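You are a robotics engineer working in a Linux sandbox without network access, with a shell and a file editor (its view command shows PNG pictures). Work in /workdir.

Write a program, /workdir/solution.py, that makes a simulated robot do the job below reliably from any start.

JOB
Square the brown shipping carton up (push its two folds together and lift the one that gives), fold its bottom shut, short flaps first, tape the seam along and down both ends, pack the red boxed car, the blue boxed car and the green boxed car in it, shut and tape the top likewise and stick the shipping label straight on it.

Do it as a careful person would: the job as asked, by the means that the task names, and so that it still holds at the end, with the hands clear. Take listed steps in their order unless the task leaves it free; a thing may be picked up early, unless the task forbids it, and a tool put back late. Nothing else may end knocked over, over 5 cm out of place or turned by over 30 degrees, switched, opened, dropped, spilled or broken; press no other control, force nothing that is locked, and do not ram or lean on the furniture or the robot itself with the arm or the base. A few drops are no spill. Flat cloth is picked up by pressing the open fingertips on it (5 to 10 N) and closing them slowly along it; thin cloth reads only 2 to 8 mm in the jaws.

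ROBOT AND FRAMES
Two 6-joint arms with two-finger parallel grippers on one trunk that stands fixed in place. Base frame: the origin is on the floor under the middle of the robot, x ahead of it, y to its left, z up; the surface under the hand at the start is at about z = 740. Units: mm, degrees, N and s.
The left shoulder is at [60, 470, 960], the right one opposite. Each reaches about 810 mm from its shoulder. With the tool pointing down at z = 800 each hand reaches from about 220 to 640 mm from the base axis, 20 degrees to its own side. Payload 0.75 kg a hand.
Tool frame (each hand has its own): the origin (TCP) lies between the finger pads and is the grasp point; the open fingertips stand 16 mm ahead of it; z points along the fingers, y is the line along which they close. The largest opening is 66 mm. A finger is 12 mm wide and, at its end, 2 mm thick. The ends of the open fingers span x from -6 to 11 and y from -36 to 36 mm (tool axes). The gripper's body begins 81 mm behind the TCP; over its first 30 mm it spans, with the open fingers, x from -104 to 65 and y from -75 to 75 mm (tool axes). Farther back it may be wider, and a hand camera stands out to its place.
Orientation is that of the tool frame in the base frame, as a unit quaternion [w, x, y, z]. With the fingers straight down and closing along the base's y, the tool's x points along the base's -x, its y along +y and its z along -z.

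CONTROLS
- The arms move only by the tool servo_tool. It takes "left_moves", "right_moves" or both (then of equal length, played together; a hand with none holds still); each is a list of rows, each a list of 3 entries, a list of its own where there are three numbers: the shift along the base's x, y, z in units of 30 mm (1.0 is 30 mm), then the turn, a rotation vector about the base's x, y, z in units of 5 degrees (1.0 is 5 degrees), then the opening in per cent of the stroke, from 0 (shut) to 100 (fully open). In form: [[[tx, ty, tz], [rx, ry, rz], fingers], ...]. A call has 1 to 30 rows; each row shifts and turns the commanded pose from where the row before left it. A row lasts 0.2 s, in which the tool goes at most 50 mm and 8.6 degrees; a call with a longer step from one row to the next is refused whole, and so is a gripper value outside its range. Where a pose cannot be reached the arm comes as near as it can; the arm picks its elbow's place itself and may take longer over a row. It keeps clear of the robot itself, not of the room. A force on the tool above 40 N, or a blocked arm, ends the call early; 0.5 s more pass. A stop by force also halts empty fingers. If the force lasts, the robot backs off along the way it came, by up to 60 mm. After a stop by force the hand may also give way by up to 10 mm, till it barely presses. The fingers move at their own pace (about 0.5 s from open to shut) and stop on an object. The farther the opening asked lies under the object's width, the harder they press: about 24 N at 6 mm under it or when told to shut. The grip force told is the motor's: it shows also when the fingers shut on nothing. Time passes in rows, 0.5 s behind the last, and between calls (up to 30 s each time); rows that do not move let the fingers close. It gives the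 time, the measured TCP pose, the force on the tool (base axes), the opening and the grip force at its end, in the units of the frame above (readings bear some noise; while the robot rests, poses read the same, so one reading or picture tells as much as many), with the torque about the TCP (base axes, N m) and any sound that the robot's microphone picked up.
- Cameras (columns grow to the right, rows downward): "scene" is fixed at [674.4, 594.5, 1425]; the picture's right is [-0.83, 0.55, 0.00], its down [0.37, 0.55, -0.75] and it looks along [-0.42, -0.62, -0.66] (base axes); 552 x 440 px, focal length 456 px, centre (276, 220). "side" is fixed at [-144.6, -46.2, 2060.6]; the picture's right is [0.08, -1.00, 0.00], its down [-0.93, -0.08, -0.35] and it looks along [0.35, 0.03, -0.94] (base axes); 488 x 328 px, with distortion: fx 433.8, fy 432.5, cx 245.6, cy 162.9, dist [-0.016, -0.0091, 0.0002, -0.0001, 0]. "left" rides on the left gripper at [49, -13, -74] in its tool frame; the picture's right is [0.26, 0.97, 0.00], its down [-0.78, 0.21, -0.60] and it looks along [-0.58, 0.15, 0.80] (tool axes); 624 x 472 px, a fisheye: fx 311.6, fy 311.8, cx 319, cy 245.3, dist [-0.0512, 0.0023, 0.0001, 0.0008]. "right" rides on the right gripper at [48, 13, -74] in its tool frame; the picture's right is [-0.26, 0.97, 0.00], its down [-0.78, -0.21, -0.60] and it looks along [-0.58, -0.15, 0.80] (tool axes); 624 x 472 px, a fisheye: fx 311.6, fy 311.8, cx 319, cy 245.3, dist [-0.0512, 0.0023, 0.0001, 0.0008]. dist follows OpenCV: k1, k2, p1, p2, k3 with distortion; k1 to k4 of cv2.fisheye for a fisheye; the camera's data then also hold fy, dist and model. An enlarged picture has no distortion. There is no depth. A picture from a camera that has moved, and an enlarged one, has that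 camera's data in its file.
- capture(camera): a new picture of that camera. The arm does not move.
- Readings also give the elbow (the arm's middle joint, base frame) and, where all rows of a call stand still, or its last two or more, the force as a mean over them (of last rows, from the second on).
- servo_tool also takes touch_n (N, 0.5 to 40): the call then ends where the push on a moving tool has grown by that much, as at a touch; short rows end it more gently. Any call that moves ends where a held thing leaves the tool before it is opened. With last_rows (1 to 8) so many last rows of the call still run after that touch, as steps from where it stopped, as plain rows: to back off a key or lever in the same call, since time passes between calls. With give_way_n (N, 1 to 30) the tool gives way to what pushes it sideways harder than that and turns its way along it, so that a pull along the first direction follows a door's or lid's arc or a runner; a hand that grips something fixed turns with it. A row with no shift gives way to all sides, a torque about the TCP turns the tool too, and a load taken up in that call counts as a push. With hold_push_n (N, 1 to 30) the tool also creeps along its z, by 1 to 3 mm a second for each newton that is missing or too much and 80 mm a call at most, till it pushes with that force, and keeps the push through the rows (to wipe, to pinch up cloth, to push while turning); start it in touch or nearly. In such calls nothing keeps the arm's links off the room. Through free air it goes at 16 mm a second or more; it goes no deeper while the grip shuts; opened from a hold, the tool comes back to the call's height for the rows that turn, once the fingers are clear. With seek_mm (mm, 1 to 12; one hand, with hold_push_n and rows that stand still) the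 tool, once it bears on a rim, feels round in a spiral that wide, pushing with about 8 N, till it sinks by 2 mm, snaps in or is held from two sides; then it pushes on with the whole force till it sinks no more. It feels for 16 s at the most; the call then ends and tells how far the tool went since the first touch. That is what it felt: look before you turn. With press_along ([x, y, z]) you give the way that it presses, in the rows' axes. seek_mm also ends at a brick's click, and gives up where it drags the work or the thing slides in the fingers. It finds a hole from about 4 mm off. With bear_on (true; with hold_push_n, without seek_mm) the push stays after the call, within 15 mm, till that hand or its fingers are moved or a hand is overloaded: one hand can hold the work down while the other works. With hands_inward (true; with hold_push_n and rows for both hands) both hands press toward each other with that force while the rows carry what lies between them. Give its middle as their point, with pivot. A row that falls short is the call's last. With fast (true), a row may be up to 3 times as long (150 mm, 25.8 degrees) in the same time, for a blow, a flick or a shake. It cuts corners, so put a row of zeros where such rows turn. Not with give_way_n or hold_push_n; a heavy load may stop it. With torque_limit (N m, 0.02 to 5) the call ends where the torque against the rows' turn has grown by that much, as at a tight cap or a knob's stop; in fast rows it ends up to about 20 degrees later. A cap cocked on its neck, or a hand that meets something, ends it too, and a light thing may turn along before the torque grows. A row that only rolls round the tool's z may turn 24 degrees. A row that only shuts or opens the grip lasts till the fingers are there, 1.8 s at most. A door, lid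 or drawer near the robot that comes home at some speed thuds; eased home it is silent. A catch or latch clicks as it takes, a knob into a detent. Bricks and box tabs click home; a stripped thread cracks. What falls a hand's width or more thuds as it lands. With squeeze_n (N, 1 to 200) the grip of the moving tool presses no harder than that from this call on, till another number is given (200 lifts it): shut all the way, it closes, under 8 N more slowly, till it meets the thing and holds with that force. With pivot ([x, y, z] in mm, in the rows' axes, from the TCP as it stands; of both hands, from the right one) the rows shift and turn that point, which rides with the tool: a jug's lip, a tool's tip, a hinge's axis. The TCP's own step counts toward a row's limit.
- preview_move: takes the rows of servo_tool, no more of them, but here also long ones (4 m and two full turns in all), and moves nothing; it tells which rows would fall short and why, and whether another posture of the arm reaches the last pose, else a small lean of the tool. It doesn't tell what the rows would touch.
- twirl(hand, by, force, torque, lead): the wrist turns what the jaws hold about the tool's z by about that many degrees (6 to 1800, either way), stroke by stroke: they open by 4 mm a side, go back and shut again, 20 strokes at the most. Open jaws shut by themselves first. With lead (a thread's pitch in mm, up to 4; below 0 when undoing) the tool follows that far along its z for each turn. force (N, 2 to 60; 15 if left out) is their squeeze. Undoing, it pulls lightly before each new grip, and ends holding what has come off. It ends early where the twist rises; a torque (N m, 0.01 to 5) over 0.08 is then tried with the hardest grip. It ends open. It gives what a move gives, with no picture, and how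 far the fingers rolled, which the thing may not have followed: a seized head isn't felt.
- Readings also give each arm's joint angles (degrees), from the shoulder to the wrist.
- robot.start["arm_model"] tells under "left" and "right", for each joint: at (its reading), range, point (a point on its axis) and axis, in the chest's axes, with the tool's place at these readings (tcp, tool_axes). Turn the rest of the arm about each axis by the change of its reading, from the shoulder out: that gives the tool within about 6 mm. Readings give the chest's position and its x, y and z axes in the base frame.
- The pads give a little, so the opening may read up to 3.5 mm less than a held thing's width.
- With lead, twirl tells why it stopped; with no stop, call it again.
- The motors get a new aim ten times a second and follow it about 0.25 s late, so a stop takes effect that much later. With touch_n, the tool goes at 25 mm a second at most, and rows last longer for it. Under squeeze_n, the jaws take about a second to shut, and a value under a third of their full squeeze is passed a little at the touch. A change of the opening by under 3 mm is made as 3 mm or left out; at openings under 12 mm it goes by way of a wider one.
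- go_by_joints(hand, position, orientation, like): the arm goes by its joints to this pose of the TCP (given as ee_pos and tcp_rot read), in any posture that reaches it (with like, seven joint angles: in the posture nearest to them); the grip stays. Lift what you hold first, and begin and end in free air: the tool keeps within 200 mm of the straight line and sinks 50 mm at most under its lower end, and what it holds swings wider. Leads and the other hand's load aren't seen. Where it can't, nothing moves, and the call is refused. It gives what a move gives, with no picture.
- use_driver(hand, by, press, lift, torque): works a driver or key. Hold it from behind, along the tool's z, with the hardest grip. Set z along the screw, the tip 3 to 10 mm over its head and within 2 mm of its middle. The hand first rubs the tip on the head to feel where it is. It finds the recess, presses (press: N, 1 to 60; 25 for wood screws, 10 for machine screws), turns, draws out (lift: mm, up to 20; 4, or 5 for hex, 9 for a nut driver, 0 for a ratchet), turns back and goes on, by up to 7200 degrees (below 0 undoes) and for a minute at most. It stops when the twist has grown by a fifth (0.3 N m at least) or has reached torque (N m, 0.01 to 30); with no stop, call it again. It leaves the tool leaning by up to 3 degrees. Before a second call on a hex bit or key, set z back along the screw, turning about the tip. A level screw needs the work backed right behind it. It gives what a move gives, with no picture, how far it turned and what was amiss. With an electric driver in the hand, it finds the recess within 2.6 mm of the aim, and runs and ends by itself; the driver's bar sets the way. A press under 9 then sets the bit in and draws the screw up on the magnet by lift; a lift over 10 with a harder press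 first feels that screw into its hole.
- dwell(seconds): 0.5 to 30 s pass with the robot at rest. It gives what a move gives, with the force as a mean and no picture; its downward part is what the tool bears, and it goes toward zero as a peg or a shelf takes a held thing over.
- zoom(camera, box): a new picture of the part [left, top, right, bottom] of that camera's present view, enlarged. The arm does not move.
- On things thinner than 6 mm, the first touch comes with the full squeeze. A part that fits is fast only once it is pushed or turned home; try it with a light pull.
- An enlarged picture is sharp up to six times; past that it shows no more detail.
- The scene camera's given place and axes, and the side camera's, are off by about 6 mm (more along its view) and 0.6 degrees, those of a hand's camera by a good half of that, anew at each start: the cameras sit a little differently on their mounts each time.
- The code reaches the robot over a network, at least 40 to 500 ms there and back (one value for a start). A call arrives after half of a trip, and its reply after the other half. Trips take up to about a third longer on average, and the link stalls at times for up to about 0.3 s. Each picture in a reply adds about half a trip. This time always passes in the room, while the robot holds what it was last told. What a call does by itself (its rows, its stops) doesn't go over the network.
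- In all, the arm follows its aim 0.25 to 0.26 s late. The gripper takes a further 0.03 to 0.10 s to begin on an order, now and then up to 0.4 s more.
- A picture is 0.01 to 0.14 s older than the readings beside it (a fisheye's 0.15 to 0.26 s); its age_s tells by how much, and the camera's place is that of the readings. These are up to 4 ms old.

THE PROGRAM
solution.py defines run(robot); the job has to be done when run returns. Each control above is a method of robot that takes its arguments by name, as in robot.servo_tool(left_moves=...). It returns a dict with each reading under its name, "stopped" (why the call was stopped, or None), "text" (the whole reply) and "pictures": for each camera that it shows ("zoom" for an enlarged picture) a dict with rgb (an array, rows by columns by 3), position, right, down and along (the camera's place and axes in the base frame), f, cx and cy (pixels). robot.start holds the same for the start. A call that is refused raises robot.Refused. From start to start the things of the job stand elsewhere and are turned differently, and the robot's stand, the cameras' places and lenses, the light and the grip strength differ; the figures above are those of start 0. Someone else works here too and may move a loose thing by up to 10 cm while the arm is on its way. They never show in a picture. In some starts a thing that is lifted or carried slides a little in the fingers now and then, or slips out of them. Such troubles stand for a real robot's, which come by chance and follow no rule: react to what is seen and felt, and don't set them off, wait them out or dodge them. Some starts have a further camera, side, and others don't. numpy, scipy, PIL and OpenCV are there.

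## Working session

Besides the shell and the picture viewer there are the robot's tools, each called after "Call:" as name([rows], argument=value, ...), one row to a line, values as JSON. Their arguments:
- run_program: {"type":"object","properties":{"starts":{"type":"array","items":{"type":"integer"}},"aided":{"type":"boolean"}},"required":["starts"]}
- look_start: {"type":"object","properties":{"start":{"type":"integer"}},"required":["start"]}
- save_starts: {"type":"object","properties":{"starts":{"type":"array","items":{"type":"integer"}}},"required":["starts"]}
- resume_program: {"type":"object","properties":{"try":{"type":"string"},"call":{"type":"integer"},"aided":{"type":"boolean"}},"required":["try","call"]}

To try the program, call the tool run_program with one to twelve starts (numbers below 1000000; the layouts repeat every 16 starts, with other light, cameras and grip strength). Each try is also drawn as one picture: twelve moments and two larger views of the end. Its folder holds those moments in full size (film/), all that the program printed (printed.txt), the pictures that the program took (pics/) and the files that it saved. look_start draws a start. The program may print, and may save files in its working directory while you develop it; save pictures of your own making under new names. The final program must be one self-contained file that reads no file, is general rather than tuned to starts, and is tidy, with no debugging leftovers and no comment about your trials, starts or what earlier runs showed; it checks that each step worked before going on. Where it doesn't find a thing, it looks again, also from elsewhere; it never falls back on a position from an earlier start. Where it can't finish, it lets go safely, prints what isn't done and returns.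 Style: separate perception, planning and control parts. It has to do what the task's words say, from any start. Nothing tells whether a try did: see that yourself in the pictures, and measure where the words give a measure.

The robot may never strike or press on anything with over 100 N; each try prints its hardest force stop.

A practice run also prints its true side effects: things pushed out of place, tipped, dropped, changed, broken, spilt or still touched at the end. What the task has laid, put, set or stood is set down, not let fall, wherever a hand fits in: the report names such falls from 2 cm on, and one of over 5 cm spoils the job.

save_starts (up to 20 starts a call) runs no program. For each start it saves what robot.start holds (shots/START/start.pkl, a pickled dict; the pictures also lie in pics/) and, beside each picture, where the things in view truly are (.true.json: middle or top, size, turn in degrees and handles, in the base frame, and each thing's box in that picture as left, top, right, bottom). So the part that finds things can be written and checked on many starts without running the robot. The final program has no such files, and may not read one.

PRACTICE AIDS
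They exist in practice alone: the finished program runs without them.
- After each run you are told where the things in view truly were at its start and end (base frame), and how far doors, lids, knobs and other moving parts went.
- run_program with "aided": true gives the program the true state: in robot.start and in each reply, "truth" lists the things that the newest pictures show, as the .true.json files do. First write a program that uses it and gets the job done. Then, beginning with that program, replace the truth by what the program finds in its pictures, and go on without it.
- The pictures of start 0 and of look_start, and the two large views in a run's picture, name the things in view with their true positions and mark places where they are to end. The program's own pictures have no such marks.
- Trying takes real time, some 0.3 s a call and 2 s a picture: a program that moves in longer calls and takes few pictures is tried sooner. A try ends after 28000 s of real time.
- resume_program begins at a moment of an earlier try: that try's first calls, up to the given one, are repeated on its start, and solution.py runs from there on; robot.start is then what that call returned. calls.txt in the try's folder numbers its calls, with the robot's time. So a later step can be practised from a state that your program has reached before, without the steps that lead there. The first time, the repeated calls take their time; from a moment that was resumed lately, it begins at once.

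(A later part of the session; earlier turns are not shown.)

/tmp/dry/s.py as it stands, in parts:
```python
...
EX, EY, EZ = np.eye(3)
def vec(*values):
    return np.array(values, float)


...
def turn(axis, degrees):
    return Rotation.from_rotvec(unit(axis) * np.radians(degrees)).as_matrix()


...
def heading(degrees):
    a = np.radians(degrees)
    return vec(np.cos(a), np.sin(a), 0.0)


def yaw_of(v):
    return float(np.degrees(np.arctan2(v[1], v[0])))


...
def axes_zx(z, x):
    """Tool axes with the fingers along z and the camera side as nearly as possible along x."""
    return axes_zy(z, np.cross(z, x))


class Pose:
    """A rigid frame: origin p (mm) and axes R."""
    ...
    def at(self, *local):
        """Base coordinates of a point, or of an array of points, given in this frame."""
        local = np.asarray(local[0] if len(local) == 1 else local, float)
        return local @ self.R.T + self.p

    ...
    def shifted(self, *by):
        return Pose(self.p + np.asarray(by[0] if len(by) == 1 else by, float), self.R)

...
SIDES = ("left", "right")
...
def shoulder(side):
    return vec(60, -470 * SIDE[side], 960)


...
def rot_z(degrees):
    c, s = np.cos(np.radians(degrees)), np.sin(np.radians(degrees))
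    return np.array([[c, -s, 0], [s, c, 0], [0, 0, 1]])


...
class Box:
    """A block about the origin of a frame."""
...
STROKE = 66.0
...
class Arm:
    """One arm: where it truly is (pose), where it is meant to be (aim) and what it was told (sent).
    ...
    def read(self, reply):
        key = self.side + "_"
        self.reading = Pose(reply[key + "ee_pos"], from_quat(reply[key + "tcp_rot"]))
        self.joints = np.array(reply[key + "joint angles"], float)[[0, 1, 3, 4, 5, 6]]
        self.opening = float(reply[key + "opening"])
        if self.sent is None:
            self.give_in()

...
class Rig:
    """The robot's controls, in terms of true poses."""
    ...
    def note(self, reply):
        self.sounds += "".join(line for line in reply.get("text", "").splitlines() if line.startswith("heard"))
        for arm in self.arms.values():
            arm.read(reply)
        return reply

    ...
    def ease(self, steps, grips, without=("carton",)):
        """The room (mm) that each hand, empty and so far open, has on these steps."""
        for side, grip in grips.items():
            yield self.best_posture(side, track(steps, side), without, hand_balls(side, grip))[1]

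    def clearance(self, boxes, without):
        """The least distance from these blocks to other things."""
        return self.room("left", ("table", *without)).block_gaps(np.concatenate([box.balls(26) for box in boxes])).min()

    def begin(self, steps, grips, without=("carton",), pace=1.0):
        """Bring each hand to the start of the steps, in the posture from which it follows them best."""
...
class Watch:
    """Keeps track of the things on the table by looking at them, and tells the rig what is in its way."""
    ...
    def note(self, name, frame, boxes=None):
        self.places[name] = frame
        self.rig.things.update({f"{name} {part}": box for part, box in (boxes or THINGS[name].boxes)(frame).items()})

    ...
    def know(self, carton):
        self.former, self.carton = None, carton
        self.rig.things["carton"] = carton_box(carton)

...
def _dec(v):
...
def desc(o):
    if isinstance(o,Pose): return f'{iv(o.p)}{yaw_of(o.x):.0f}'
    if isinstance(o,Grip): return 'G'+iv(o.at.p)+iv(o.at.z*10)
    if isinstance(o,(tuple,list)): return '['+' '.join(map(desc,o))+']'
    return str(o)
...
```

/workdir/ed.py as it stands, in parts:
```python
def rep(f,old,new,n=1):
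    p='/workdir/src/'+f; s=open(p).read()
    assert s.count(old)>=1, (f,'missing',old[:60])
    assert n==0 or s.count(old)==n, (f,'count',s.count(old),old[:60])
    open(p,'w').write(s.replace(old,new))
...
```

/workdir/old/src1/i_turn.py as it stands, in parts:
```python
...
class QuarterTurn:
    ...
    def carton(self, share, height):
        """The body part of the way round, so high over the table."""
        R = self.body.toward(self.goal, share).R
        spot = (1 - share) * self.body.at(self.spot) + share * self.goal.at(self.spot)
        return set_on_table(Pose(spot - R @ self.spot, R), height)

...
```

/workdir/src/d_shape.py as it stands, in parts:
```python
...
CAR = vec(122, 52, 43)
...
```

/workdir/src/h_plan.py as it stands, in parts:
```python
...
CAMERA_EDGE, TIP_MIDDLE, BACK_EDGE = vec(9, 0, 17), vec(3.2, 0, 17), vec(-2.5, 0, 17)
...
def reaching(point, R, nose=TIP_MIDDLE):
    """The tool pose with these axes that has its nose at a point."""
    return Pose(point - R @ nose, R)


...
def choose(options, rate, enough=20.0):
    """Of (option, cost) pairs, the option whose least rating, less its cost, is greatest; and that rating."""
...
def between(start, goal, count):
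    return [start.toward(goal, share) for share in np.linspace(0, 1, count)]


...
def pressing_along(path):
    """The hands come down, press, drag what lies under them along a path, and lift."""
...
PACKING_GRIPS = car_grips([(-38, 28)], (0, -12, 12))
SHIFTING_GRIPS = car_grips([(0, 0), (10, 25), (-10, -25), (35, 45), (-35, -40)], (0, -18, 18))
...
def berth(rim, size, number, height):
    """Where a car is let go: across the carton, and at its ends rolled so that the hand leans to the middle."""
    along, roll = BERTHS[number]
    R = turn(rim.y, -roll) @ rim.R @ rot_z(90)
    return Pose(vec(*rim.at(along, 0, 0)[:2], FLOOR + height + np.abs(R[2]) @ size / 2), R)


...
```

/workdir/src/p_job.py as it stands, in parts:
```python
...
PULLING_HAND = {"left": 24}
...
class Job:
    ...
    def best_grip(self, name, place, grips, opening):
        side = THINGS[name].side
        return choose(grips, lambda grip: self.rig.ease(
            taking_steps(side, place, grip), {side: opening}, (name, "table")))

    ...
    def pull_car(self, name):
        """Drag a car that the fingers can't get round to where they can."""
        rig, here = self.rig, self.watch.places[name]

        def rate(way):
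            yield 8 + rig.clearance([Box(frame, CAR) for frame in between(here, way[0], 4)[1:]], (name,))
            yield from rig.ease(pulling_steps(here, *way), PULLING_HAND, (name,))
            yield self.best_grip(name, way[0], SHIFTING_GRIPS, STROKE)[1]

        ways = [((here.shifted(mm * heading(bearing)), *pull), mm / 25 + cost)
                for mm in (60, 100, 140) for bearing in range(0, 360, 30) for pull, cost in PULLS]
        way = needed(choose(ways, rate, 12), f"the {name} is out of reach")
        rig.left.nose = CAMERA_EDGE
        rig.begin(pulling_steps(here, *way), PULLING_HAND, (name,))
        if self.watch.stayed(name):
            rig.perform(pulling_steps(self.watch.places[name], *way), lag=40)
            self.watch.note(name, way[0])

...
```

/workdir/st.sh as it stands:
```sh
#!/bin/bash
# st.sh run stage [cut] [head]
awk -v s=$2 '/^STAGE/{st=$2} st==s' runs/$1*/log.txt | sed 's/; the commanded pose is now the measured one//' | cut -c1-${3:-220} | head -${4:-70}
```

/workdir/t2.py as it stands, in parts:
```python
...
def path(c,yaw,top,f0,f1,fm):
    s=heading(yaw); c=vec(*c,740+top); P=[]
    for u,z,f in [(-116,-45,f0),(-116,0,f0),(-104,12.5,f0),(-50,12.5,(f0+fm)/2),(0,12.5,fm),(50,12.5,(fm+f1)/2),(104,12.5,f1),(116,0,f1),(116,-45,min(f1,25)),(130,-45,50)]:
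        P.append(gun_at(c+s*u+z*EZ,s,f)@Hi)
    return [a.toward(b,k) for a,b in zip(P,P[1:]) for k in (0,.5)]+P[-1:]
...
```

View /workdir/runs/126_start96/film.png

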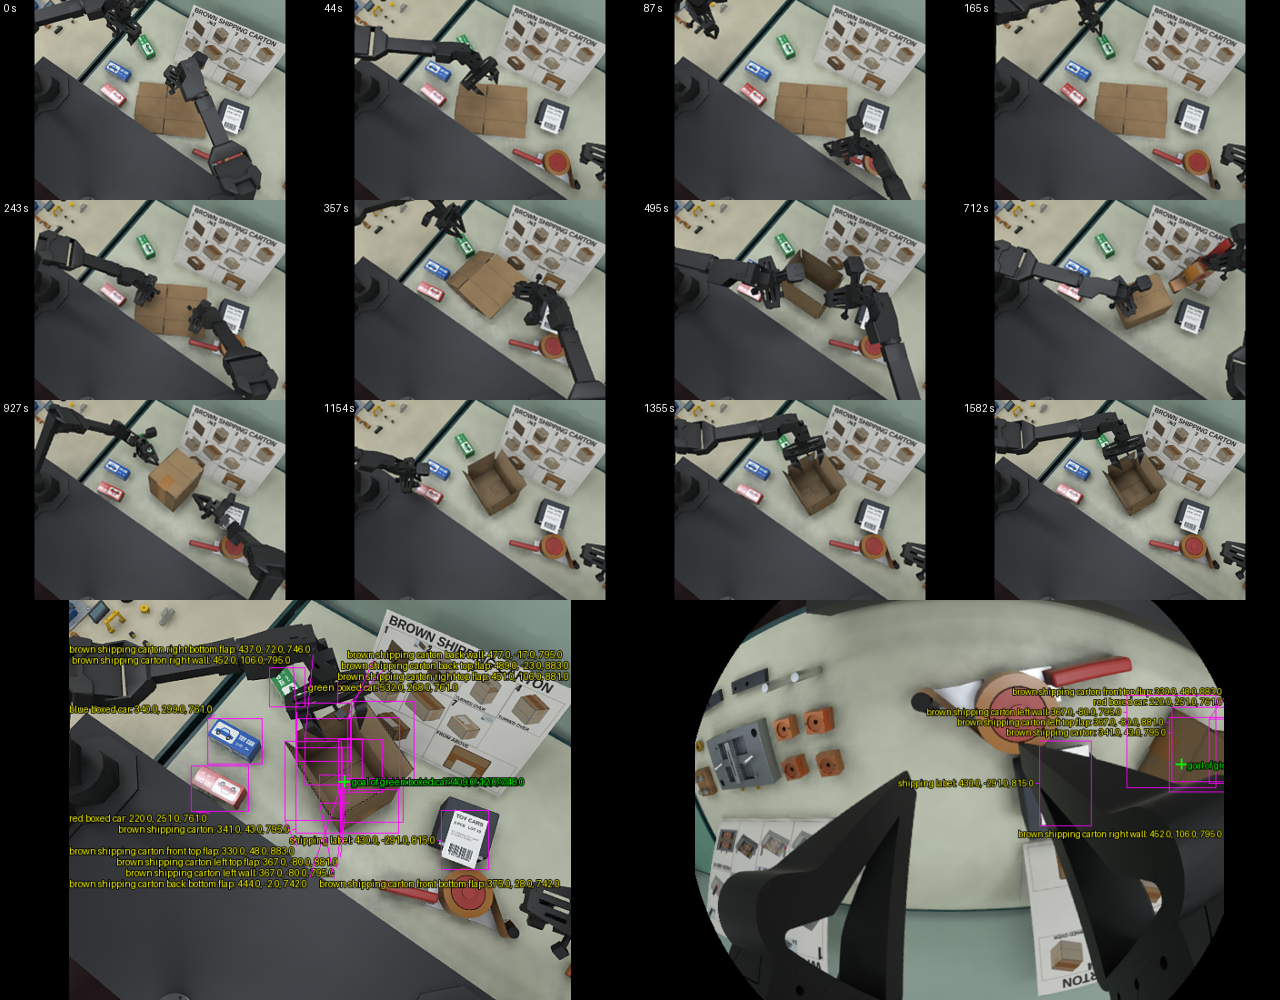

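```bash
cd /workdir && sed -n 1,130p src/h_plan.py; sed -n 405,475p src/h_plan.py; grep -h "chose best_grip\|chose pull\|grip left 34" <(./st.sh 122_start80 7 170 400) | head -20
```

```text
# ---------------------------------------------------------------- planning: steps and obstacles

# A step: where each hand goes, the force with which it then pushes, and the speed.
Step = namedtuple("Step", "hands pushes speed", defaults=[None, 40.0])
# A grip: the tool before a thing, at it, and once the pads have set the thing square to them; all in the thing's frame.
Grip = namedtuple("Grip", "before at level")
CAMERA_EDGE, TIP_MIDDLE, BACK_EDGE = vec(9, 0, 17), vec(3.2, 0, 17), vec(-2.5, 0, 17)
SLACK = {side: np.zeros(3) for side in SIDES}


def reaching(point, R, nose=TIP_MIDDLE):
    """The tool pose with these axes that has its nose at a point."""
    return Pose(point - R @ nose, R)


def track(steps, side):
    return [step.hands[side] for step in steps if side in step.hands]


def one_hand(side, poses, push=None, speed=60.0):
    return [Step({side: pose}, None if push is None else {side: push}, speed) for pose in poses]


def taking_steps(side, place, grip):
    """Up to a thing, round it and up with it."""
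    return one_hand(side, [place @ grip.before, place @ grip.at, (place @ grip.level).shifted(0, 0, 100)])


def setting_steps(side, place, grip):
    pose = place @ grip.level
    return one_hand(side, [pose.shifted(0, 0, 100), pose], speed=40)


def choose(options, rate, enough=20.0):
    """Of (option, cost) pairs, the option whose least rating, less its cost, is greatest; and that rating."""
    def worth(rating):
        return min(rating, 2 * rating - 6)

    best, most = (None, -np.inf), -80.0
    for option, cost in sorted(options, key=lambda pair: pair[1]):
        least, ratings = enough, iter(rate(option))
        while worth(least) - cost > most:
            rating = next(ratings, None)
            if rating is None:
                best, most = (option, least), worth(least) - cost
            else:
                least = min(least, rating)
    return best


def stations(xs, ys, yaws, height, usual=None):
    """Level frames to choose from, with a cost for straying from the usual one, or from the first."""
    frames = [Pose((x, y, TABLE + height), rot_z(yaw)) for x in xs for y in ys for yaw in yaws]
    return [(frame, vec(*frame.gap(usual or frames[0])) @ (1 / 25, 1 / 6)) for frame in frames]


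def between(start, goal, count):
    return [start.toward(goal, share) for share in np.linspace(0, 1, count)]


def facing(carton, direction):
    """The same carton, with the seam counted from the end that suits a direction."""
    if carton.rim.x @ direction >= 0:
        return carton
    return carton._replace(rim=carton.rim @ Pose(R=rot_z(180)), flaps=np.roll(carton.flaps, 2))


def with_flaps(carton, long, angle):
    return carton._replace(flaps=np.where(np.arange(4) % 2 == long, angle, carton.flaps))


def carton_box(carton):
    """A block round the carton and its flaps."""
    angles = np.radians(carton.flaps)
    corner = sheared(vec(*HALF_WALLS, 0), abs(carton.skew))
    out = 74 * np.maximum(-np.sin(angles), 0) + np.tile(corner[:2] + 1.5, 2)
    return Box.between(carton.rim, (-out[2], -out[3], -carton.depth), (out[0], out[1], 3 + 71 * np.cos(angles).max()))


def car_boxes(car):
    return {"box": Box(car, CAR)}


def gun_boxes(gun):
    return {"handle": Box.between(gun, (-157, -11, 0), (-20, 11, 45)),
            "roll": Box.between(gun, (-20, -30, 0), (88, 79, 58)),
            "nose": Box.between(gun, (80, -50, 0), (152, 15, 58))}


def feeder_boxes(label):
    return {"body": Box.between(label, (-60, -36, -75), (60, 84, 0)),
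            "label": Box.between(label, (-38, -57, -2), (38, -36, 0))}


def leaflet_boxes(leaflet):
    board = leaflet.turned(leaflet.x, -np.degrees(np.arctan2(*LEAFLET_TOP[1:])))
    return {"board": Box.between(board, (-215, -5, -40), (215, 110, 300)),
            "foot": Box.between(leaflet, (-215, 10, 0), (215, 200, 30))}


def pressing_along(path):
    """The hands come down, press, drag what lies under them along a path, and lift."""
    ways = {side: path[-1][side].at(TIP_MIDDLE) - pose.at(TIP_MIDDLE) for side, pose in path[0].items()}
    slack, pressing = ({side: force * EZ for side in ways} for force in (0, -5))
    dragging = {side: 4 * way / max(np.linalg.norm(way), 15) - 5 * EZ for side, way in ways.items()}
    above = [{side: pose.shifted(0, 0, 45) for side, pose in hands.items()} for hands in (path[0], path[-1])]
    return [Step(above[0], slack), Step(path[0], slack), Step(path[0], pressing),
            *[Step(hands, dragging) for hands in path],
            Step(path[-1], pressing), Step(path[-1], slack), Step(above[1])]


def dragging_steps(start, goal, spot, lean):
    """Both hands press on a level face, at a spot and opposite it, and drag the face's frame to a goal."""
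    return pressing_along([facing_hands(frame.at(-spot), frame.at(spot), lean, BACK_EDGE)
                           for frame in between(start, goal, 4)])


# ---------------------------------------------------------------- planning: squaring

ON_FOLD, FOLD_LEAN, FINGER_WIDTH, OFF_MIDDLE = -15.0, 16.0, 11.5, 40.0
FLAT_TO_MIDDLE = Pose((SHORT / 2, 0, 9))
FLAT_SPOTS = [vec(120, 0, 0), vec(90, 0, 0), vec(105, -40, 0), vec(105, 40, 0)]
# The walls' angle, the force along the diagonal, and the left hand's lean.
GIVING = [(8, 15, 19), (16, 14.5, 22), (25, 12, 22), (35, 8, 22)]
OPENING = [(45, 6, 22), (60, 4.6, 25), (73, 3.9, 28), (85, 3.4, 31), (66, 1.8, 27), (46, 0, 22)]
# How far folded card springs back (degrees), and the moment at which the four folds yield (N mm).
SPRINGBACK, YIELDING = 44.0, 400.0
RAISINGS = [((side, dip, slant), dip / 4 + slant / 10) for side in SIDES for dip in (35, 45, 55) for slant in (10, 25)]
    return reaching(rim.at(along, across, height), axes_zx(turn(rim.y, -lean) @ -EZ, -rim.x))


def behind_the_gun(rim, height):
    """The left hand, shut, on the far flap beside the tape."""
    return reaching(rim.at(28, 35, height), axes_zx(turn(rim.R @ heading(210), 22) @ -EZ, -rim.y))


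# ---------------------------------------------------------------- planning: packing
#
# A car's frame lies in the middle of its box, x along it. The hand takes it by one end and leans over the other,
# which keeps the hand's body between the flaps.

FLOOR = TABLE + 7.6
BERTHS = ((61.0, 31.0), (-61.0, -31.0), (0.0, 0.0))


def car_grips(holds, rolls):
    """Grips from either end; a hold is a place along the car and the hand's lean along it."""
    grips = []
    for end, (along, lean), roll in product((0, 180), holds, rolls):
        level = Pose(R=rot_z(end)) @ reaching(vec(along, 0, CAR[2] / 2 - 19), axes_zx(rot_y(lean) @ -EZ, EX))
        at = level.turned(EX, roll, about=10 * EZ)
        grips.append((Grip(at.advanced(-60), at, level), abs(roll) / 1.5 + abs(lean) / 15))
    return grips


PACKING_GRIPS = car_grips([(-38, 28)], (0, -12, 12))
SHIFTING_GRIPS = car_grips([(0, 0), (10, 25), (-10, -25), (35, 45), (-35, -40)], (0, -18, 18))


def pulling_steps(start, goal, lean, slant):
    """The left hand, pointing away from its shoulder, presses on a car and drags it to a goal, rising as it comes."""
    outward = heading(yaw_of(start.p - shoulder("left")) + slant)
    spot = vec(-42 * start.x @ outward, 0, CAR[2] / 2)
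    leans = np.linspace(lean, np.clip(lean + (goal.p - start.p) @ outward / 4, 10, lean), 4)
    return pressing_along([
        {"left": reaching(frame.at(spot), axes_zx(turn(np.cross(outward, EZ), lean) @ -EZ, -outward), CAMERA_EDGE)}
        for frame, lean in zip(between(start, goal, 4), leans)])


PULLS = [((lean, slant), lean / 15 + abs(slant) / 10) for lean in (15, 30, 42, 51, 60) for slant in (0, 22, -22)]


def berth(rim, size, number, height):
    """Where a car is let go: across the carton, and at its ends rolled so that the hand leans to the middle."""
    along, roll = BERTHS[number]
    R = turn(rim.y, -roll) @ rim.R @ rot_z(90)
    return Pose(vec(*rim.at(along, 0, 0)[:2], FLOOR + height + np.abs(R[2]) @ size / 2), R)


def packing_steps(carton, size, number, held):
    """Over the carton, inside it, and down; the last car stops short so that the fingers open above the others."""
    rim = facing(carton, heading(45)).rim
    return one_hand("left", [berth(rim, size, number, height) @ held.inv() for height in (195, 70, 9 * (number == 2))])


# ---------------------------------------------------------------- planning: the label

LABEL_BALLS = Box.between(Pose(), (-38, -57, -24), (38, 57, 2)).balls()
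LABEL_PINCH, LABEL_DROOP, LABEL_ACROSS = vec(0, -43, 0), 14.0, -31.0
TOP_SPOTS = [vec(72, -48, 0), vec(82, -20, 0)]
DABS = (-30, -48, -12, 4, 20, 35, 49)


def label_hand(pitch, slant, camera):
    """The hand at the label's free end, dipping by pitch and turned by slant in the plane of its pads."""
    plane = turn(EX, -pitch)
    return reaching(LABEL_PINCH, axes_zy(plane @ heading(90 - slant), -camera * plane[:, 2]))


  chose best_grip G(33,-2,19)(5,2,-9) -12
  chose best_grip G(-3,-3,19)(0,3,-10) -5
  chose pull_car [(251,284,762)84 15 -22] -2
  chose best_grip G(-33,-2,19)(-5,2,-9) -0
  chose best_grip G(3,0,20)(0,0,-10) 1
  chose best_grip G(3,0,20)(0,0,-10) 1
   grip left 34 49.9 33.3N
   grip left 34 49.9 33.3N
```

```bash
cd /workdir && cat src/k_ctrl.py
```

```text
# ---------------------------------------------------------------- control

ROW_SECONDS = 0.2
STROKE = 66.0
STRETCHED = 54.0
NOTHING = np.zeros((0, 4))


class Trouble(Exception):
    """A step did not come off."""


class Arm:
    """One arm: where it truly is (pose), where it is meant to be (aim) and what it was told (sent).

    Its joints sag under gravity and stick within a dead band, so orders lead the aim by both."""

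    SAG = vec(0.13, 0.143, 0.167, 0.58, 0.58, 0.58)
    GIVE = vec(0.68, 0.2, 0.19, 1.15, 0.45, 1.5)
    STICK = vec(0.14, 0.28, 0.26, 0.15, 0.15, 0.15)
    STICK_UNDER_LOAD = vec(0, 0.06, 0.03, 0.1, 0.1, 0.1)

    def __init__(self, side):
        self.side = side
        self.errors = ArmErrors(side)
        self.sent = None
        self.adrift = True
        self.grip = STROKE
        self.hold()

    def read(self, reply):
        key = self.side + "_"
        self.reading = Pose(reply[key + "ee_pos"], from_quat(reply[key + "tcp_rot"]))
        self.joints = np.array(reply[key + "joint angles"], float)[[0, 1, 3, 4, 5, 6]]
        self.opening = float(reply[key + "opening"])
        if self.sent is None:
            self.give_in()

    @property
    def pose(self):
        return self.errors.tool(self.joints) @ arm_chain(self.side, self.joints)[2].inv() @ self.reading

    @property
    def tip(self):
        return self.pose.at(self.nose)

    def lag(self):
        """From where the nose is to where it is meant to be."""
        return self.aim.at(self.nose) - self.tip

    def hand(self, opening=None):
        """Balls that make up the hand and what it holds."""
        opening = max(self.grip, self.opening) if opening is None else opening
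        return np.concatenate([hand_balls(self.side, opening), self.burden])

    def hold(self, balls=NOTHING, load=None, nose=TIP_MIDDLE):
        """Note what the hand holds: its balls, its mass and middle, and the point that does the pushing."""
        self.burden, self.load, self.nose = balls, load, nose

    def balls(self):
        return arm_balls(self.side, self.posture, self.errors, self.hand())

    def loads(self, joints, push):
        """The torques on the joints: from the arm's own weight, and from what it carries and pushes."""
        borne = -levers(self.side, joints, self.nose) @ push
        if self.load:
            borne += levers(self.side, joints, self.load[1])[:, 2] * -9.81 * self.load[0]
        return own_weight(self.side, joints), borne

    def holding(self, joints):
        """The pose to ask for, so that the arm hangs in a posture in free air."""
        own, borne = self.loads(joints, np.zeros(3))
        return arm_chain(self.side, joints - self.SAG * own - self.GIVE * borne)[2]

    def give_in(self):
        """Take the present place as the aim, as the robot does after a stop; its order is then only roughly known."""
        self.aim, self.posture, self.adrift = self.pose, self.joints, True
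        self.sent = self.reading.toward(self.holding(self.joints), 0.6)
        self.lean, self.trim, self.push = np.zeros(6), np.zeros(6), np.zeros(3)

    def recalibrate(self, errors):
        self.errors, self.aim = errors, errors.tool(self.posture)

    def order(self, aim, push):
        """Take on a new aim and a force to push with there; returns the pose to ask for."""
        joints = self.errors.joints(aim, self.posture)
        if joints is None:
            raise Trouble(f"the {self.side} arm cannot reach {aim.p.round()}")
        own, borne = self.loads(joints, push)
        bracing = self.GIVE * (levers(self.side, joints, self.nose) @ (push - self.push))
        self.lean = np.clip(self.lean + (joints - self.posture + bracing) / 0.1, -1, 1)
        self.trim = self.trim * np.exp(-np.abs(joints - self.posture).max() / 25)
        self.aim, self.posture, self.push = aim, joints, push
        stick = self.STICK + self.STICK_UNDER_LOAD * np.abs(own + borne)
        return arm_chain(self.side, joints + self.lean * stick - self.SAG * own - self.GIVE * borne + self.trim)[2]

    def row(self, aim, push):
        """The row of servo_tool that heads for an aim."""
        order = self.order(aim, push)
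        shift, spun = order.p - self.sent.p, to_rotvec(order.R @ self.sent.R.T)
        shift *= min(1.0, 49.0 / max(np.linalg.norm(shift), 1e-9))
        spun *= min(1.0, 8.5 / max(np.linalg.norm(spun), 1e-9))
        self.sent = moved_camera(self.sent, np.append(shift, spun))
        return [np.round(shift / 30, 6).tolist(), np.round(spun / 5, 6).tolist(), self.grip / STROKE * 100]

    def correct(self):
        """Lead each joint further toward its aim by what it now falls short."""
        miss = np.clip(self.posture - self.errors.joints(self.pose, self.posture), -2, 2)
        astray = np.abs(miss) > 0.08
        self.trim = self.trim + np.where(astray & (self.lean * np.sign(miss) > 0.5), miss, 0)
        self.lean = np.where(astray, np.sign(miss), self.lean)


class Rig:
    """The robot's controls, in terms of true poses."""

    def __init__(self, robot):
        self.robot = robot
        self.arms = {side: Arm(side) for side in SIDES}
        self.left, self.right = self.arms["left"], self.arms["right"]
        self.table_tints = {}
        self.things = {}
        self.sounds = ""
        self.note(robot.start)

    def note(self, reply):
        self.sounds += "".join(line for line in reply.get("text", "").splitlines() if line.startswith("heard"))
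        for arm in self.arms.values():
            arm.read(reply)
        return reply

    def steps(self, paths, speed, spin):
        """One aim per row for each hand, through its waypoints, the hands keeping step."""
        aims = {side: [self.arms[side].aim] for side in paths}
        for leg in range(max(len(path) for path in paths.values())):
            ends = {side: path[min(leg, len(path) - 1)] for side, path in paths.items()}
            gaps = [aims[side][-1].gap(end) for side, end in ends.items()]
            count = max(1, int(np.ceil(max(max(mm / speed, deg / spin) for mm, deg in gaps) / ROW_SECONDS)))
            for side, end in ends.items():
                start = aims[side][-1]
                aims[side] += [start.toward(end, (k + 1) / count) for k in range(count)]
        return {side: poses[1:] for side, poses in aims.items()}

    def move(self, paths=None, grips=None, pushes=None, speed=180.0, spin=35.0, rest=0, **options):
        """Straight moves through waypoints, openings in mm, pushes in N; returns why they were stopped, or None."""
        paths = {side: [path] if isinstance(path, Pose) else list(path) for side, path in (paths or {}).items()}
        for side, grip in (grips or {}).items():
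            self.arms[side].grip = float(np.clip(grip, 0, STROKE))
            paths.setdefault(side, [self.arms[side].aim])
        for side in pushes or {}:
            paths.setdefault(side, [self.arms[side].aim] * 3)
        return self.play(self.steps(paths, speed, spin), rest, pushes, **options)

    def play(self, aims, rest=0, pushes=None, **options):
        """Send one row for each aim; each hand's push changes evenly on the way."""
        plans = {}
        for side, poses in aims.items():
            now = self.arms[side].push
            plan = list(zip(poses, np.linspace(now, (pushes or {}).get(side, now), len(poses) + 1)[1:]))
            plans[side] = plan + plan[-1:] * rest
        for first in range(0, len(next(iter(plans.values()))), 30):
            rows = {side + "_moves": [self.arms[side].row(aim, push) for aim, push in plan[first:first + 30]]
                    for side, plan in plans.items()}
            stopped = self.note(self.robot.servo_tool(**rows, **options))["stopped"]
            if stopped:
                for side in aims:
                    self.arms[side].give_in()
                return stopped
        return None

    def false_alarm(self, stopped, arms):
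        """Open fingers hold nothing that could leave them, and near full stretch friction reads as a great force."""
        if "left the tool" in stopped:
            return all(arm.grip > 10 and not len(arm.burden) for arm in arms)
        return "force" in stopped and any(arm.side in stopped and arm.joints[2] < STRETCHED for arm in arms)

    def perform(self, steps, lag=30.0):
        """Run steps one by one; a stop, or a hand that stays far behind its aim, is trouble."""
        for step in steps:
            for _ in range(3):
                stopped = self.move(step.hands, pushes=step.pushes, speed=step.speed, spin=22, rest=1)
                if not (stopped and self.false_alarm(stopped, [self.arms[side] for side in step.hands])):
                    break
            if stopped:
                raise Trouble(stopped)
            if any(np.linalg.norm(self.arms[side].lag()) > lag for side in step.hands):
                raise Trouble("a hand strayed from its way")

    def grip(self, side, opening):
        """Work the fingers; returns the opening that they come to."""
        self.move(grips={side: opening}, rest=3)
        return self.arms[side].opening

    def dwell(self, seconds):
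        self.note(self.robot.dwell(seconds=seconds))

    def settle(self, *sides, within=1.5):
        """Trim out what is left between aim and place, in free air."""
        for _ in range(3):
            astray = [arm for arm in map(self.arms.get, sides) if max(arm.aim.gap(arm.pose)) > within]
            if not astray:
                return
            for arm in astray:
                arm.correct()
            self.play({arm.side: [arm.aim] for arm in astray}, rest=1)

    def back_off(self, *sides, by=45.0):
        """End all pushing and draw hands back, against their fingers' direction and a little upward."""
        self.move({side: self.arms[side].pose for side in sides}, pushes={side: np.zeros(3) for side in sides}, rest=1)
        ways = {side: [arm.aim.shifted(by * way) for way in (0.4 * EZ - arm.aim.z, 0.7 * EZ - 0.4 * arm.aim.z, EZ)
                       if self.room(side).follow([arm.aim.shifted(by * way)], arm.posture)]
                for side, arm in self.arms.items() if side in sides}
        if any(ways.values()):
            self.move({side: way[0] for side, way in ways.items() if way}, speed=70, rest=1)

    def room(self, side, without=(), hand=None, alone=False):
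        """What an arm has to keep clear of, leaving out the things whose names begin as given."""
        arm, other = self.arms[side], self.arms[SIDES[side == "left"]]
        boxes = {name: box for name, box in {**FIXTURES, **self.things}.items() if not name.startswith(tuple(without))}
        return Room(side, arm.errors, arm.hand() if hand is None else hand, boxes, None if alone else other.balls())

    def best_posture(self, side, poses, without=(), hand=None):
        return self.room(side, without, hand, alone=True).best_posture(poses, self.arms[side].posture)

    def ease(self, steps, grips, without=("carton",)):
        """The room (mm) that each hand, empty and so far open, has on these steps."""
        for side, grip in grips.items():
            yield self.best_posture(side, track(steps, side), without, hand_balls(side, grip))[1]

    def clearance(self, boxes, without):
        """The least distance from these blocks to other things."""
        return self.room("left", ("table", *without)).block_gaps(np.concatenate([box.balls(26) for box in boxes])).min()

    def begin(self, steps, grips, without=("carton",), pace=1.0):
        """Bring each hand to the start of the steps, in the posture from which it follows them best."""
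        postures = {side: self.best_posture(side, track(steps, side), without, self.arms[side].hand(grip))[0]
                    for side, grip in grips.items()}
        if any(posture is None for posture in postures.values()):
            raise Trouble("it is out of reach")
        for number, side in enumerate(grips):
            if number == 0:
                self.make_way(side, postures[side])
            self.go(side, postures[side], grips[side], pace)
        self.settle(*grips)

    def make_way(self, side, posture):
        """Park the other arm if it is idle and stands where this one is to go."""
        other = self.arms[SIDES[side == "left"]]
        if not other.push.any() and not len(other.burden) and self.room(side).gaps(posture)[-1] < 45:
            self.park(other.side)

    def park(self, *sides):
        for side in sides:
            self.go(side, rest_joints(side))

    def go(self, side, posture, grip=None, pace=1.0):
        """Take an arm round all known things to a posture."""
        arm = self.arms[side]
        if np.abs(posture - arm.posture).max() < 0.05 and grip in (None, arm.grip):
            return
        route = self.room(side, hand=arm.hand(max(grip or 0, arm.grip, arm.opening))).route(arm.posture, posture)
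        if route is None:
            raise Trouble(f"the {side} arm finds no way")
        arm.grip = arm.grip if grip is None else grip
        stopped = self.travel(side, route, pace)
        if not stopped and np.linalg.norm(arm.lag()) > 20:
            stopped = self.swing(side, posture)
        elif not stopped and arm.adrift:
            self.swing(side, posture)
        if stopped:
            raise Trouble(f"the {side} arm was stopped on its way: {stopped}")

    def travel(self, side, route, pace=1.0):
        """Move by the joints through postures; where the wrist is nearly straight, rows won't do."""
        arm, postures = self.arms[side], []
        arm.trim = np.zeros(6)
        route = [arm.posture] + list(np.reshape(route, (-1, 6)))
        for a, b in zip(route, route[1:]):
            probes = [arm.errors.tool(q) for q in np.linspace(a, b, 9)]
            mm, deg = 8 * np.max([p.gap(q) for p, q in zip(probes, probes[1:])], axis=0)
            count = int(max(mm / 215, deg / 38, np.abs(b - a).max() / 46) / pace / ROW_SECONDS) + 1
            postures += list(np.linspace(a, b, count + 1)[1:])
        while postures:
            bent = [q[4] * np.sign(arm.posture[4]) > WRIST_BENT for q in postures]
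            count = bent.index(False) if False in bent else len(bent)
            rows, postures = [arm.errors.tool(q) for q in postures[:count]], postures[count:]
            stopped = rows and self.play({side: rows}, 0 if postures else 2, {side: np.zeros(3)})
            if postures and not stopped:
                beyond = [k for k, q in enumerate(postures) if abs(q[4]) > WRIST_BENT] or [len(postures) - 1]
                for count in beyond[:9:2]:
                    stopped = self.swing(side, postures[count])
                    if stopped != "refused":
                        break
                postures = postures[min(count + 1, len(postures) - 1):] if abs(arm.posture[4]) > WRIST_BENT else []
            if stopped:
                return stopped
        return None

    def swing(self, side, joints):
        """Go to a posture by the joints; after that the robot's order is known exactly."""
        arm = self.arms[side]
        pose = arm.holding(joints)
        try:
            stopped = self.note(self.robot.go_by_joints(
                hand=side, position=pose.p.tolist(), orientation=to_quat(pose.R),
                like=np.insert(joints, 2, 0.0).tolist()))["stopped"]
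        except self.robot.Refused:
            return "refused"
        arm.give_in()
        if not stopped:
            arm.sent, arm.aim, arm.posture, arm.adrift = pose, arm.errors.tool(joints), joints, False
        return stopped

    def view(self, camera, picture):
        """A picture with the camera's true pose, its colour cast and what the robot itself hides of it."""
        view = View(picture)
        view.camera = camera
        if camera in self.arms:
            arm = self.arms[camera]
            view.joints = nearest_joints(camera, arm.reading, arm.joints)
            view.mount = arm.reading.inv() @ view.pose
            view.pose = arm.errors.camera(view)
        view = view.without(np.concatenate([arm_balls(side, arm.joints, arm.errors, hand_balls(side, arm.opening))
                                            for side, arm in self.arms.items()]))
        if camera not in self.table_tints:
            self.table_tints[camera] = table_tint(view)
        view.table_tint = self.table_tints[camera]
        return view

    def look(self, camera):
        return self.view(camera, self.robot.capture(camera=camera)["pictures"][camera])
```

```bash
cd /workdir && cat tl.py | head -40; cat src/m_look.py
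```

```text
import sys,glob,os,json
exec(''.join(open(f).read() for f in sorted(glob.glob('/workdir/src/[a-z]_*.py')))+open('/workdir/src/dev.py').read())
def rectify(v, frame, xr, yr, scale=2):
    xs=np.arange(xr[0],xr[1],1/scale); ys=np.arange(yr[1],yr[0],-1/scale)
    X,Y=np.meshgrid(xs,ys); P=frame.at(np.stack([X,Y,0*X],-1))
    px=v.pixels(P).astype(np.float32)
    return cv2.remap(v.rgb,px[...,0],px[...,1],cv2.INTER_CUBIC)
def grid(ims,cols,out='m.png',w=None):
    if w: ims=[cv2.resize(i,(w,int(i.shape[0]*w/i.shape[1])),interpolation=cv2.INTER_AREA) for i in ims]
    H=max(i.shape[0] for i in ims);W=max(i.shape[1] for i in ims); rows=(len(ims)+cols-1)//cols
    M=np.zeros((H*rows,W*cols,3),np.uint8)
    for k,i in enumerate(ims): M[(k//cols)*H:(k//cols)*H+i.shape[0],(k%cols)*W:(k%cols)*W+i.shape[1]]=i
    Image.fromarray(M).save(out)
def ruled(v,F,xr,yr,scale,step=10,gamma=1):
    im=rectify(v,F,xr,yr,scale); im=(255*(im/255)**gamma).astype(np.uint8); o=im.copy()
    for x in range(int(np.ceil(xr[0]/step))*step,xr[1],step):
        X=int((x-xr[0])*scale); cv2.line(o,(X,0),(X,9999),(255,0,0) if x==0 else (0,255,255),1)
    for y in range(int(np.ceil(yr[0]/step))*step,yr[1],step):
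        Y=int((yr[1]-y)*scale); cv2.line(o,(0,Y),(9999,Y),(255,0,0) if y==0 else (0,255,255),1)
    im=cv2.addWeighted(im,.75,o,.25,0)
    for x in range(int(np.ceil(xr[0]/step/2))*step*2,xr[1],step*2): cv2.putText(im,str(x),(int((x-xr[0])*scale),10),0,.35,(255,255,0))
    for y in range(int(np.ceil(yr[0]/step/2))*step*2,yr[1],step*2): cv2.putText(im,str(y),(0,int((yr[1]-y)*scale)),0,.35,(255,255,0))
    return im
def last(): return sorted(glob.glob('/workdir/runs/*'))[-1]+'/'
def layout(d):
    L=pickle.load(open(d+'/layout.pkl','rb')); L['C']=_dec(L['C']); L['V']={os.path.basename(f)[:-5]:read_view(f) for f in sorted(glob.glob(d+'/*.view'))}
    W={}
    for n,v in L['V'].items():
        if v.table_tint is None: v.table_tint=W[v.camera]=W[v.camera] if v.camera in W else table_tint(v)
    return L
def tpose(t): return Pose(t['centre'],rot_z(t['yaw']))
def tgun(t):
    c,h=vec(*t['centre']),vec(*t['handles'][0]); R=rot_z(t['yaw']); return Pose((c+h)/2-R@vec(-47,8.5,29),R)

def overlay(v,shape,frame,bal=None,crop=True,size=300):
    im=v.rgb.copy() if bal is None else cv2.cvtColor((127+127*ballot(v,bal)).astype(np.uint8),cv2.COLOR_GRAY2RGB); K=3
    im=cv2.resize(im,None,fx=K,fy=K,interpolation=cv2.INTER_CUBIC); A=[]
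    for part in shape:
        for px in v.pixels(frame.at(part.rings)): cv2.polylines(im,[np.int32((px+.5)*K)],True,(255,0,255),1,cv2.LINE_AA); A.append(px)
    if crop:


# ---------------------------------------------------------------- looking: what stands where

Thing = namedtuple("Thing", "shape height yaws side distance boxes")
CARS = {f"{colour} car": colour for colour in ("red", "blue", "green")}
THINGS = {"gun": Thing(GUN, TABLE, range(0, 360, 8), "right", 280, gun_boxes),
          "feeder": Thing(FEEDER, LABEL_HEIGHT, range(-160, -19, 8), "right", 200, feeder_boxes),
          **{name: Thing(car_shape(colour), TABLE + CAR[2] / 2, range(0, 180, 10), "left", 200, car_boxes)
             for name, colour in CARS.items()}}
SURE, FLOOR_PER_CAR = 0.42, 0.28


def within(a, b, mm, degrees):
    return bool(np.all(np.less(a.gap(b), (mm, degrees))))


class Watch:
    """Keeps track of the things on the table by looking at them, and tells the rig what is in its way."""

    def __init__(self, rig):
        self.rig = rig
        self.places = {}
        self.carton = self.former = None
        self.square = False
        start = [rig.view(camera, picture) for camera, picture in rig.robot.start["pictures"].items()]
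        self.fixed = [view.camera for view in start if view.camera not in SIDES]
        self.views = start

    def note(self, name, frame, boxes=None):
        self.places[name] = frame
        self.rig.things.update({f"{name} {part}": box for part, box in (boxes or THINGS[name].boxes)(frame).items()})

    def forget(self, name):
        self.rig.things = {key: box for key, box in self.rig.things.items() if not key.startswith(name)}

    def look_from(self, side, target, distance, elevation=60.0, unlike=(), toward=None):
        """A picture of a target by a hand's camera, from another bearing than the pictures in unlike; [] if none."""
        rig, bearings = self.rig, [yaw_of(view.pose.p - target) for view in unlike]
        posture = view_posture(rig.room(side), rig.arms[side].posture, target, distance, elevation, bearings, toward)
        if posture is None:
            return []
        rig.go(side, posture)
        return [rig.look(side)]

    def overview(self):
        """Pictures of the whole table, by the fixed cameras and by each empty hand from high up."""
        views = []
        for side, arm in self.rig.arms.items():
            if not len(arm.burden):
                for across in (60, 330):
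                    views += self.look_from(side, vec(450, -across * SIDE[side], TABLE), 380, 70)
                self.rig.park(side)
        return views + [self.rig.look(camera) for camera in self.fixed]

    def survey(self):
        """Find the flat carton, calibrate both arms on it, and spot all other things."""
        rig = self.rig
        for side in SIDES:
            rig.swing(side, rest_joints(side))
        for attempt in range(3):
            self.views = (self.overview() if attempt else self.views) + [rig.look(camera) for camera in self.fixed]
            if self.calibrate(spot(self.views, FLAT_CARTON, TABLE, range(-135, -44, 5))):
                break
        else:
            raise Trouble("the flat carton is not found")
        self.views += self.overview()
        self.note("leaflet", find_leaflet(self.views[-6:]).frame, leaflet_boxes)
        for name in THINGS:
            self.note(name, self.spot(name, self.views))

    def spot(self, name, views, near=None):
        """Roughly where a thing is; the gun's handle is as red as a car."""
        thing, gun = THINGS[name], self.places.get("gun")
        taken = [gun.at(x, 0, 0) for x in (-130, -60, 34)] if name == "red car" else []
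        return spot(views, thing.shape, thing.height, thing.yaws, near, taken)

    def calibrate(self, flat):
        """Sight the flat carton from many postures; true if enough of the sightings agree."""
        rig, shots = self.rig, []
        errors = {side: ArmErrors(side) for side in SIDES}
        for side, arm in rig.arms.items():
            known = len(shots)
            for posture in survey_postures(side, flat, 9):
                rig.travel(side, posture)
                view = rig.look(side)
                self.views.append(view)
                sighting = sight_flat_carton(view, flat, 45 if len(shots) < known + 3 else 25)
                if sighting:
                    shots.append((side, view.joints, view.mount, sighting))
                    if len(shots) <= known + 3:
                        flat, errors, _ = calibrate_arms(shots, flat, errors)
                        arm.recalibrate(errors[side])
            rig.travel(side, rest_joints(side))
        if not shots:
            return False
        flat, errors, misfits = calibrate_arms(shots, flat, errors)
        agreeing = [shot[0] for shot, misfit in zip(shots, misfits) if misfit < 6]
        if min(map(agreeing.count, SIDES)) < 6:
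            errors = {side: ArmErrors(side) for side in SIDES}
        for side, arm in rig.arms.items():
            arm.recalibrate(errors[side])
        for view in self.views:
            if view.camera in SIDES:
                view.pose = errors[view.camera].camera(view)
        self.know(lying_tube(flat, FLAT_ANGLE))
        return min(map(agreeing.count, SIDES)) >= 6

    def find(self, name):
        """Look at a thing from close by; where it isn't seen, search for it, from elsewhere too."""
        thing, views = THINGS[name], []
        for attempt in range(6):
            place = self.places[name]
            if attempt == 3:
                views, place = [], self.spot(name, self.overview())
            views += self.look_from(thing.side, place.p, thing.distance * (1 + 0.25 * len(views)), 62, views)
            fit = fit_on_table(views, thing.shape, place)
            if fit.agreement < SURE + 0.1 and views:
                rough = self.spot(name, views, place.p)
                fit = max(fit, fit_on_table(views, thing.shape, rough), key=lambda each: each.agreement)
            if fit.agreement > SURE:
                self.note(name, fit.frame)
                if within(fit.frame, place, 40, 180):
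                    return fit.frame
        raise Trouble(f"the {name} is not found")

    def stayed(self, name):
        """Whether a thing lies about where it did, as the hand that is about to take it sees it."""
        thing, place = THINGS[name], self.places[name]
        fit = fit_on_table([self.rig.look(thing.side)], thing.shape, place, (6, 6, 4))
        if fit.agreement < SURE - 0.1 or not within(fit.frame, place, 8, 6):
            return False
        self.note(name, place.toward(fit.frame, 0.6))
        return True

    def in_hand(self, side, shape, held, pivot, spread, views):
        """A thing's frame in the tool's, as pictures show it; None if they don't."""
        tool = self.rig.arms[side].pose
        fit = fit_held(views, shape, tool @ held, pivot, spread)
        return tool.inv() @ fit.frame if fit.agreement > SURE - 0.1 else None

    def know(self, carton):
        self.former, self.carton = None, carton
        self.rig.things["carton"] = carton_box(carton)

    def expect(self, carton):
        """Note what the carton should be like after a step, and what it is like if the step fails."""
        former = self.carton
        self.know(carton)
        if not within(former.rim, carton.rim, 20, 10) or abs(former.skew - carton.skew) > 15:
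            self.former = former

    def see_carton(self):
        """Look at the carton from two sides, and from more where that leaves doubt."""
        sides, views = [side for side, arm in self.rig.arms.items() if not len(arm.burden)], []
        for _ in range(3):
            for side in (sides * 2)[:2]:
                views += self.look_from(side, self.carton.rim.at(0, 0, -40), 340, 52, views)
            for guess in filter(None, (self.carton, self.former)):
                carton, agreement = (fit_carton if self.square else fit_tube)(views, best_shift(views, guess))
                if carton.skew > 81:
                    carton = sighted_flat(views, carton)
                if carton and agreement > SURE + 0.1:
                    self.know(carton)
                    self.views = views
                    return
        raise Trouble("the carton is not found as expected")

    def carton_moved(self):
        """Look at the carton anew; true if it no longer stands where it did."""
        before = self.carton
        self.see_carton()
        return not within(self.carton.rim, before.rim, 8, 3)

    def carton_stayed(self, views):
        """Whether the carton stands where it did, by pictures from the hands that are about to touch it."""
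        rim, *build = self.carton
        burdens = np.concatenate([placed(arm.pose, arm.burden) for arm in self.rig.arms.values()])
        fit = fit_on_table([view.without(burdens) for view in views], carton_shape(*build), rim)
        return fit.agreement > SURE - 0.1 and within(fit.frame, rim, 14, 6)

    def taped(self):
        """Whether tape shows along the seam and down both ends."""
        for side, (points, outward) in zip(("left", "left", "right"), tape_patches(self.carton.rim)):
            middle = points.mean(0)
            if not facing_views(self.views, middle, outward):
                self.views += self.look_from(side, middle, 250, 45, toward=yaw_of(outward))
            if mean_vote(facing_views(self.views, middle, outward), "tape", points) < -0.1:
                return False
        return True

    def in_carton(self, name):
        """Whether a car's colour shows in the carton or, as glare may pale it, enough of the floor is covered."""
        rim = self.carton.rim
        views = self.look_from("left", rim.at(0, 0, -50), 300, 85)
        floor = rim.at(lattice(range(-95, 96, 5), range(-68, 69, 4), [FLOOR + CAR[2] - rim.p[2]]))
        cars = (1 - mean_vote(views, "card", floor)) / 2 / FLOOR_PER_CAR
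        return bool(views) and (mean_vote(views, CARS[name], floor) > -0.9 or cars > list(CARS).index(name) + 0.5)

    def label_lies(self, seat):
        """Whether the label is seen on its seat, and straight."""
        views = []
        for _ in range(2):
            views += self.look_from("left", seat.p, 250, 70, views)
            fit = fit_on_table(views, LABEL, seat)
            if fit.agreement > SURE - 0.1 and within(fit.frame, seat, 25, 8):
                return True
        return False
```

```bash
cd /workdir && mkdir -p old/v126 && cp src/* old/v126/ 2>/dev/null; cat > /tmp/e.py <<'EOF'
import sys; sys.path.insert(0,'/workdir')
from ed import *
between('h_plan.py','def pulling_steps(start, goal, lean, slant):','def berth(', '''def lower_edge(lean):
    """The edge of the fingertips that touches first when the hand leans so with its camera toward the shoulder."""
    return CAMERA_EDGE if lean > 0 else BACK_EDGE


def pulling_steps(start, goal, lean, slant):
    """The left hand presses on a car and drags it to a goal.

    To a far car it leans away from its shoulder and rises as it comes; to a near one it leans back."""
    outward = heading(yaw_of(start.p - shoulder("left")) + slant)
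    spot = vec(-42 * start.x @ outward * (lean > 0), 0, CAR[2] / 2)
    leans = np.linspace(lean, min(lean, max(lean + (goal.p - start.p) @ outward / 4, 10)), 4)
    return pressing_along([
        {"left": reaching(frame.at(spot), axes_zx(turn(np.cross(outward, EZ), each) @ -EZ, -outward), lower_edge(lean))}
        for frame, each in zip(between(start, goal, 4), leans)])


PULLS = [((lean, slant), abs(lean) / 15 + abs(slant) / 10)
         for lean, slant in [*product((15, 30, 42, 51, 60), (0, 22, -22)), *product((-15, -30), (0, 25, 50))]]


''')
rep('p_job.py','rig.left.nose = CAMERA_EDGE\n        rig.begin(pulling','rig.left.nose = lower_edge(way[1])\n        rig.begin(pulling')
EOF
cat ed.py; python3 /tmp/e.py; cat > off.py <<'EOF'
exec(open('/workdir/tl.py').read())
def load(path):
    n,d=pickle.load(open(glob.glob('/workdir/runs/'+path)[0],'rb')); d=_dec(d)
    job=Job.__new__(Job); job.__dict__.update(d['job']); rig=job.rig=Rig.__new__(Rig); rig.arms={s:Arm(s) for s in SIDES}; rig.left,rig.right=rig.arms['left'],rig.arms['right']
    for s,a in d['arms'].items(): rig.arms[s].__dict__.update(a)
    rig.things=d['things']; w=job.watch=Watch.__new__(Watch); w.rig=rig; w.__dict__.update(d['watch'])
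    return job
EOF
cat > t14.py <<'EOF'
exec(open('/workdir/off.py').read())
job=load('126_start96/stage7.pkl'); rig=job.rig; w=job.watch
w.know(w.carton._replace(rim=Pose((405,10,848),rot_z(-115))))
name='red car'
def pull(here):
    def rate(way):
        yield 8 + rig.clearance([Box(frame, CAR) for frame in between(here, way[0], 4)[1:]], (name,))
        yield from rig.ease(pulling_steps(here, *way), PULLING_HAND, (name,))
        yield job.best_grip(name, way[0], SHIFTING_GRIPS, STROKE)[1]
    ways = [((here.shifted(mm * heading(bearing)), *pull), mm / 25 + cost) for mm in (60, 100, 140) for bearing in range(0, 360, 30) for pull, cost in PULLS]
    way,r=choose(ways, rate, 12)
    return desc(way),round(r),[round(x) for x in rate(way)] if way else ''
for x,y,a in [(215,251,96),(228,251,98),(207,251,90),(215,150,96),(215,370,80),(240,150,0),(240,400,30),(230,330,140)]:
    t=time.time(); here=Pose((x,y,761),rot_z(a)); w.note(name,here)
    print(x,y,a,'pack %.0f shift %.0f'%(job.best_grip(name,here,PACKING_GRIPS,STROKE)[1],job.best_grip(name,here,SHIFTING_GRIPS,STROKE)[1]),pull(here),'%.0fs'%(time.time()-t),flush=True)
EOF
python3 t14.py
```

```text
def rep(f,old,new,n=1):
    p='/workdir/src/'+f; s=open(p).read()
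    assert s.count(old)>=1, (f,'missing',old[:60])
    assert n==0 or s.count(old)==n, (f,'count',s.count(old),old[:60])
    open(p,'w').write(s.replace(old,new))
def between(f,a,b,new):
    p='/workdir/src/'+f; s=open(p).read(); assert s.count(a)==1,(f,s.count(a),a); i=s.index(a); j=s.index(b,i+1) if b else len(s)
    open(p,'w').write(s[:i]+new+s[j:])
215 251 96 pack -17 shift -10 ('[(265,338,761)96 -30 0]', 9, [19, 9, 18]) 10s
228 251 98 pack -5 shift 3 ('[(278,338,761)98 -15 0]', 5, [5, 10, 20]) 15s
207 251 90 pack -24 shift -17 ('[(257,338,761)90 -15 50]', 12, [28, 14, 20]) 12s
215 150 96 pack -17 shift -10 ('[(245,202,761)96 -15 0]', -1, [25, -1, 6]) 10s
215 370 80 pack -17 shift -4 ('[(275,370,761)80 -30 0]', 12, [14, 21, 20]) 1s
240 150 0 pack 18 shift 5 ('[(292,180,761)0 15 -22]', 9, [22, 9, 10]) 3s
240 400 30 pack 10 shift 20 ('[(300,400,761)30 -15 0]', 12, [28, 27, 20]) 0s
230 330 140 pack -inf shift 8 ('[(230,390,761)140 -15 0]', 4, [4, 20, 20]) 3s
```

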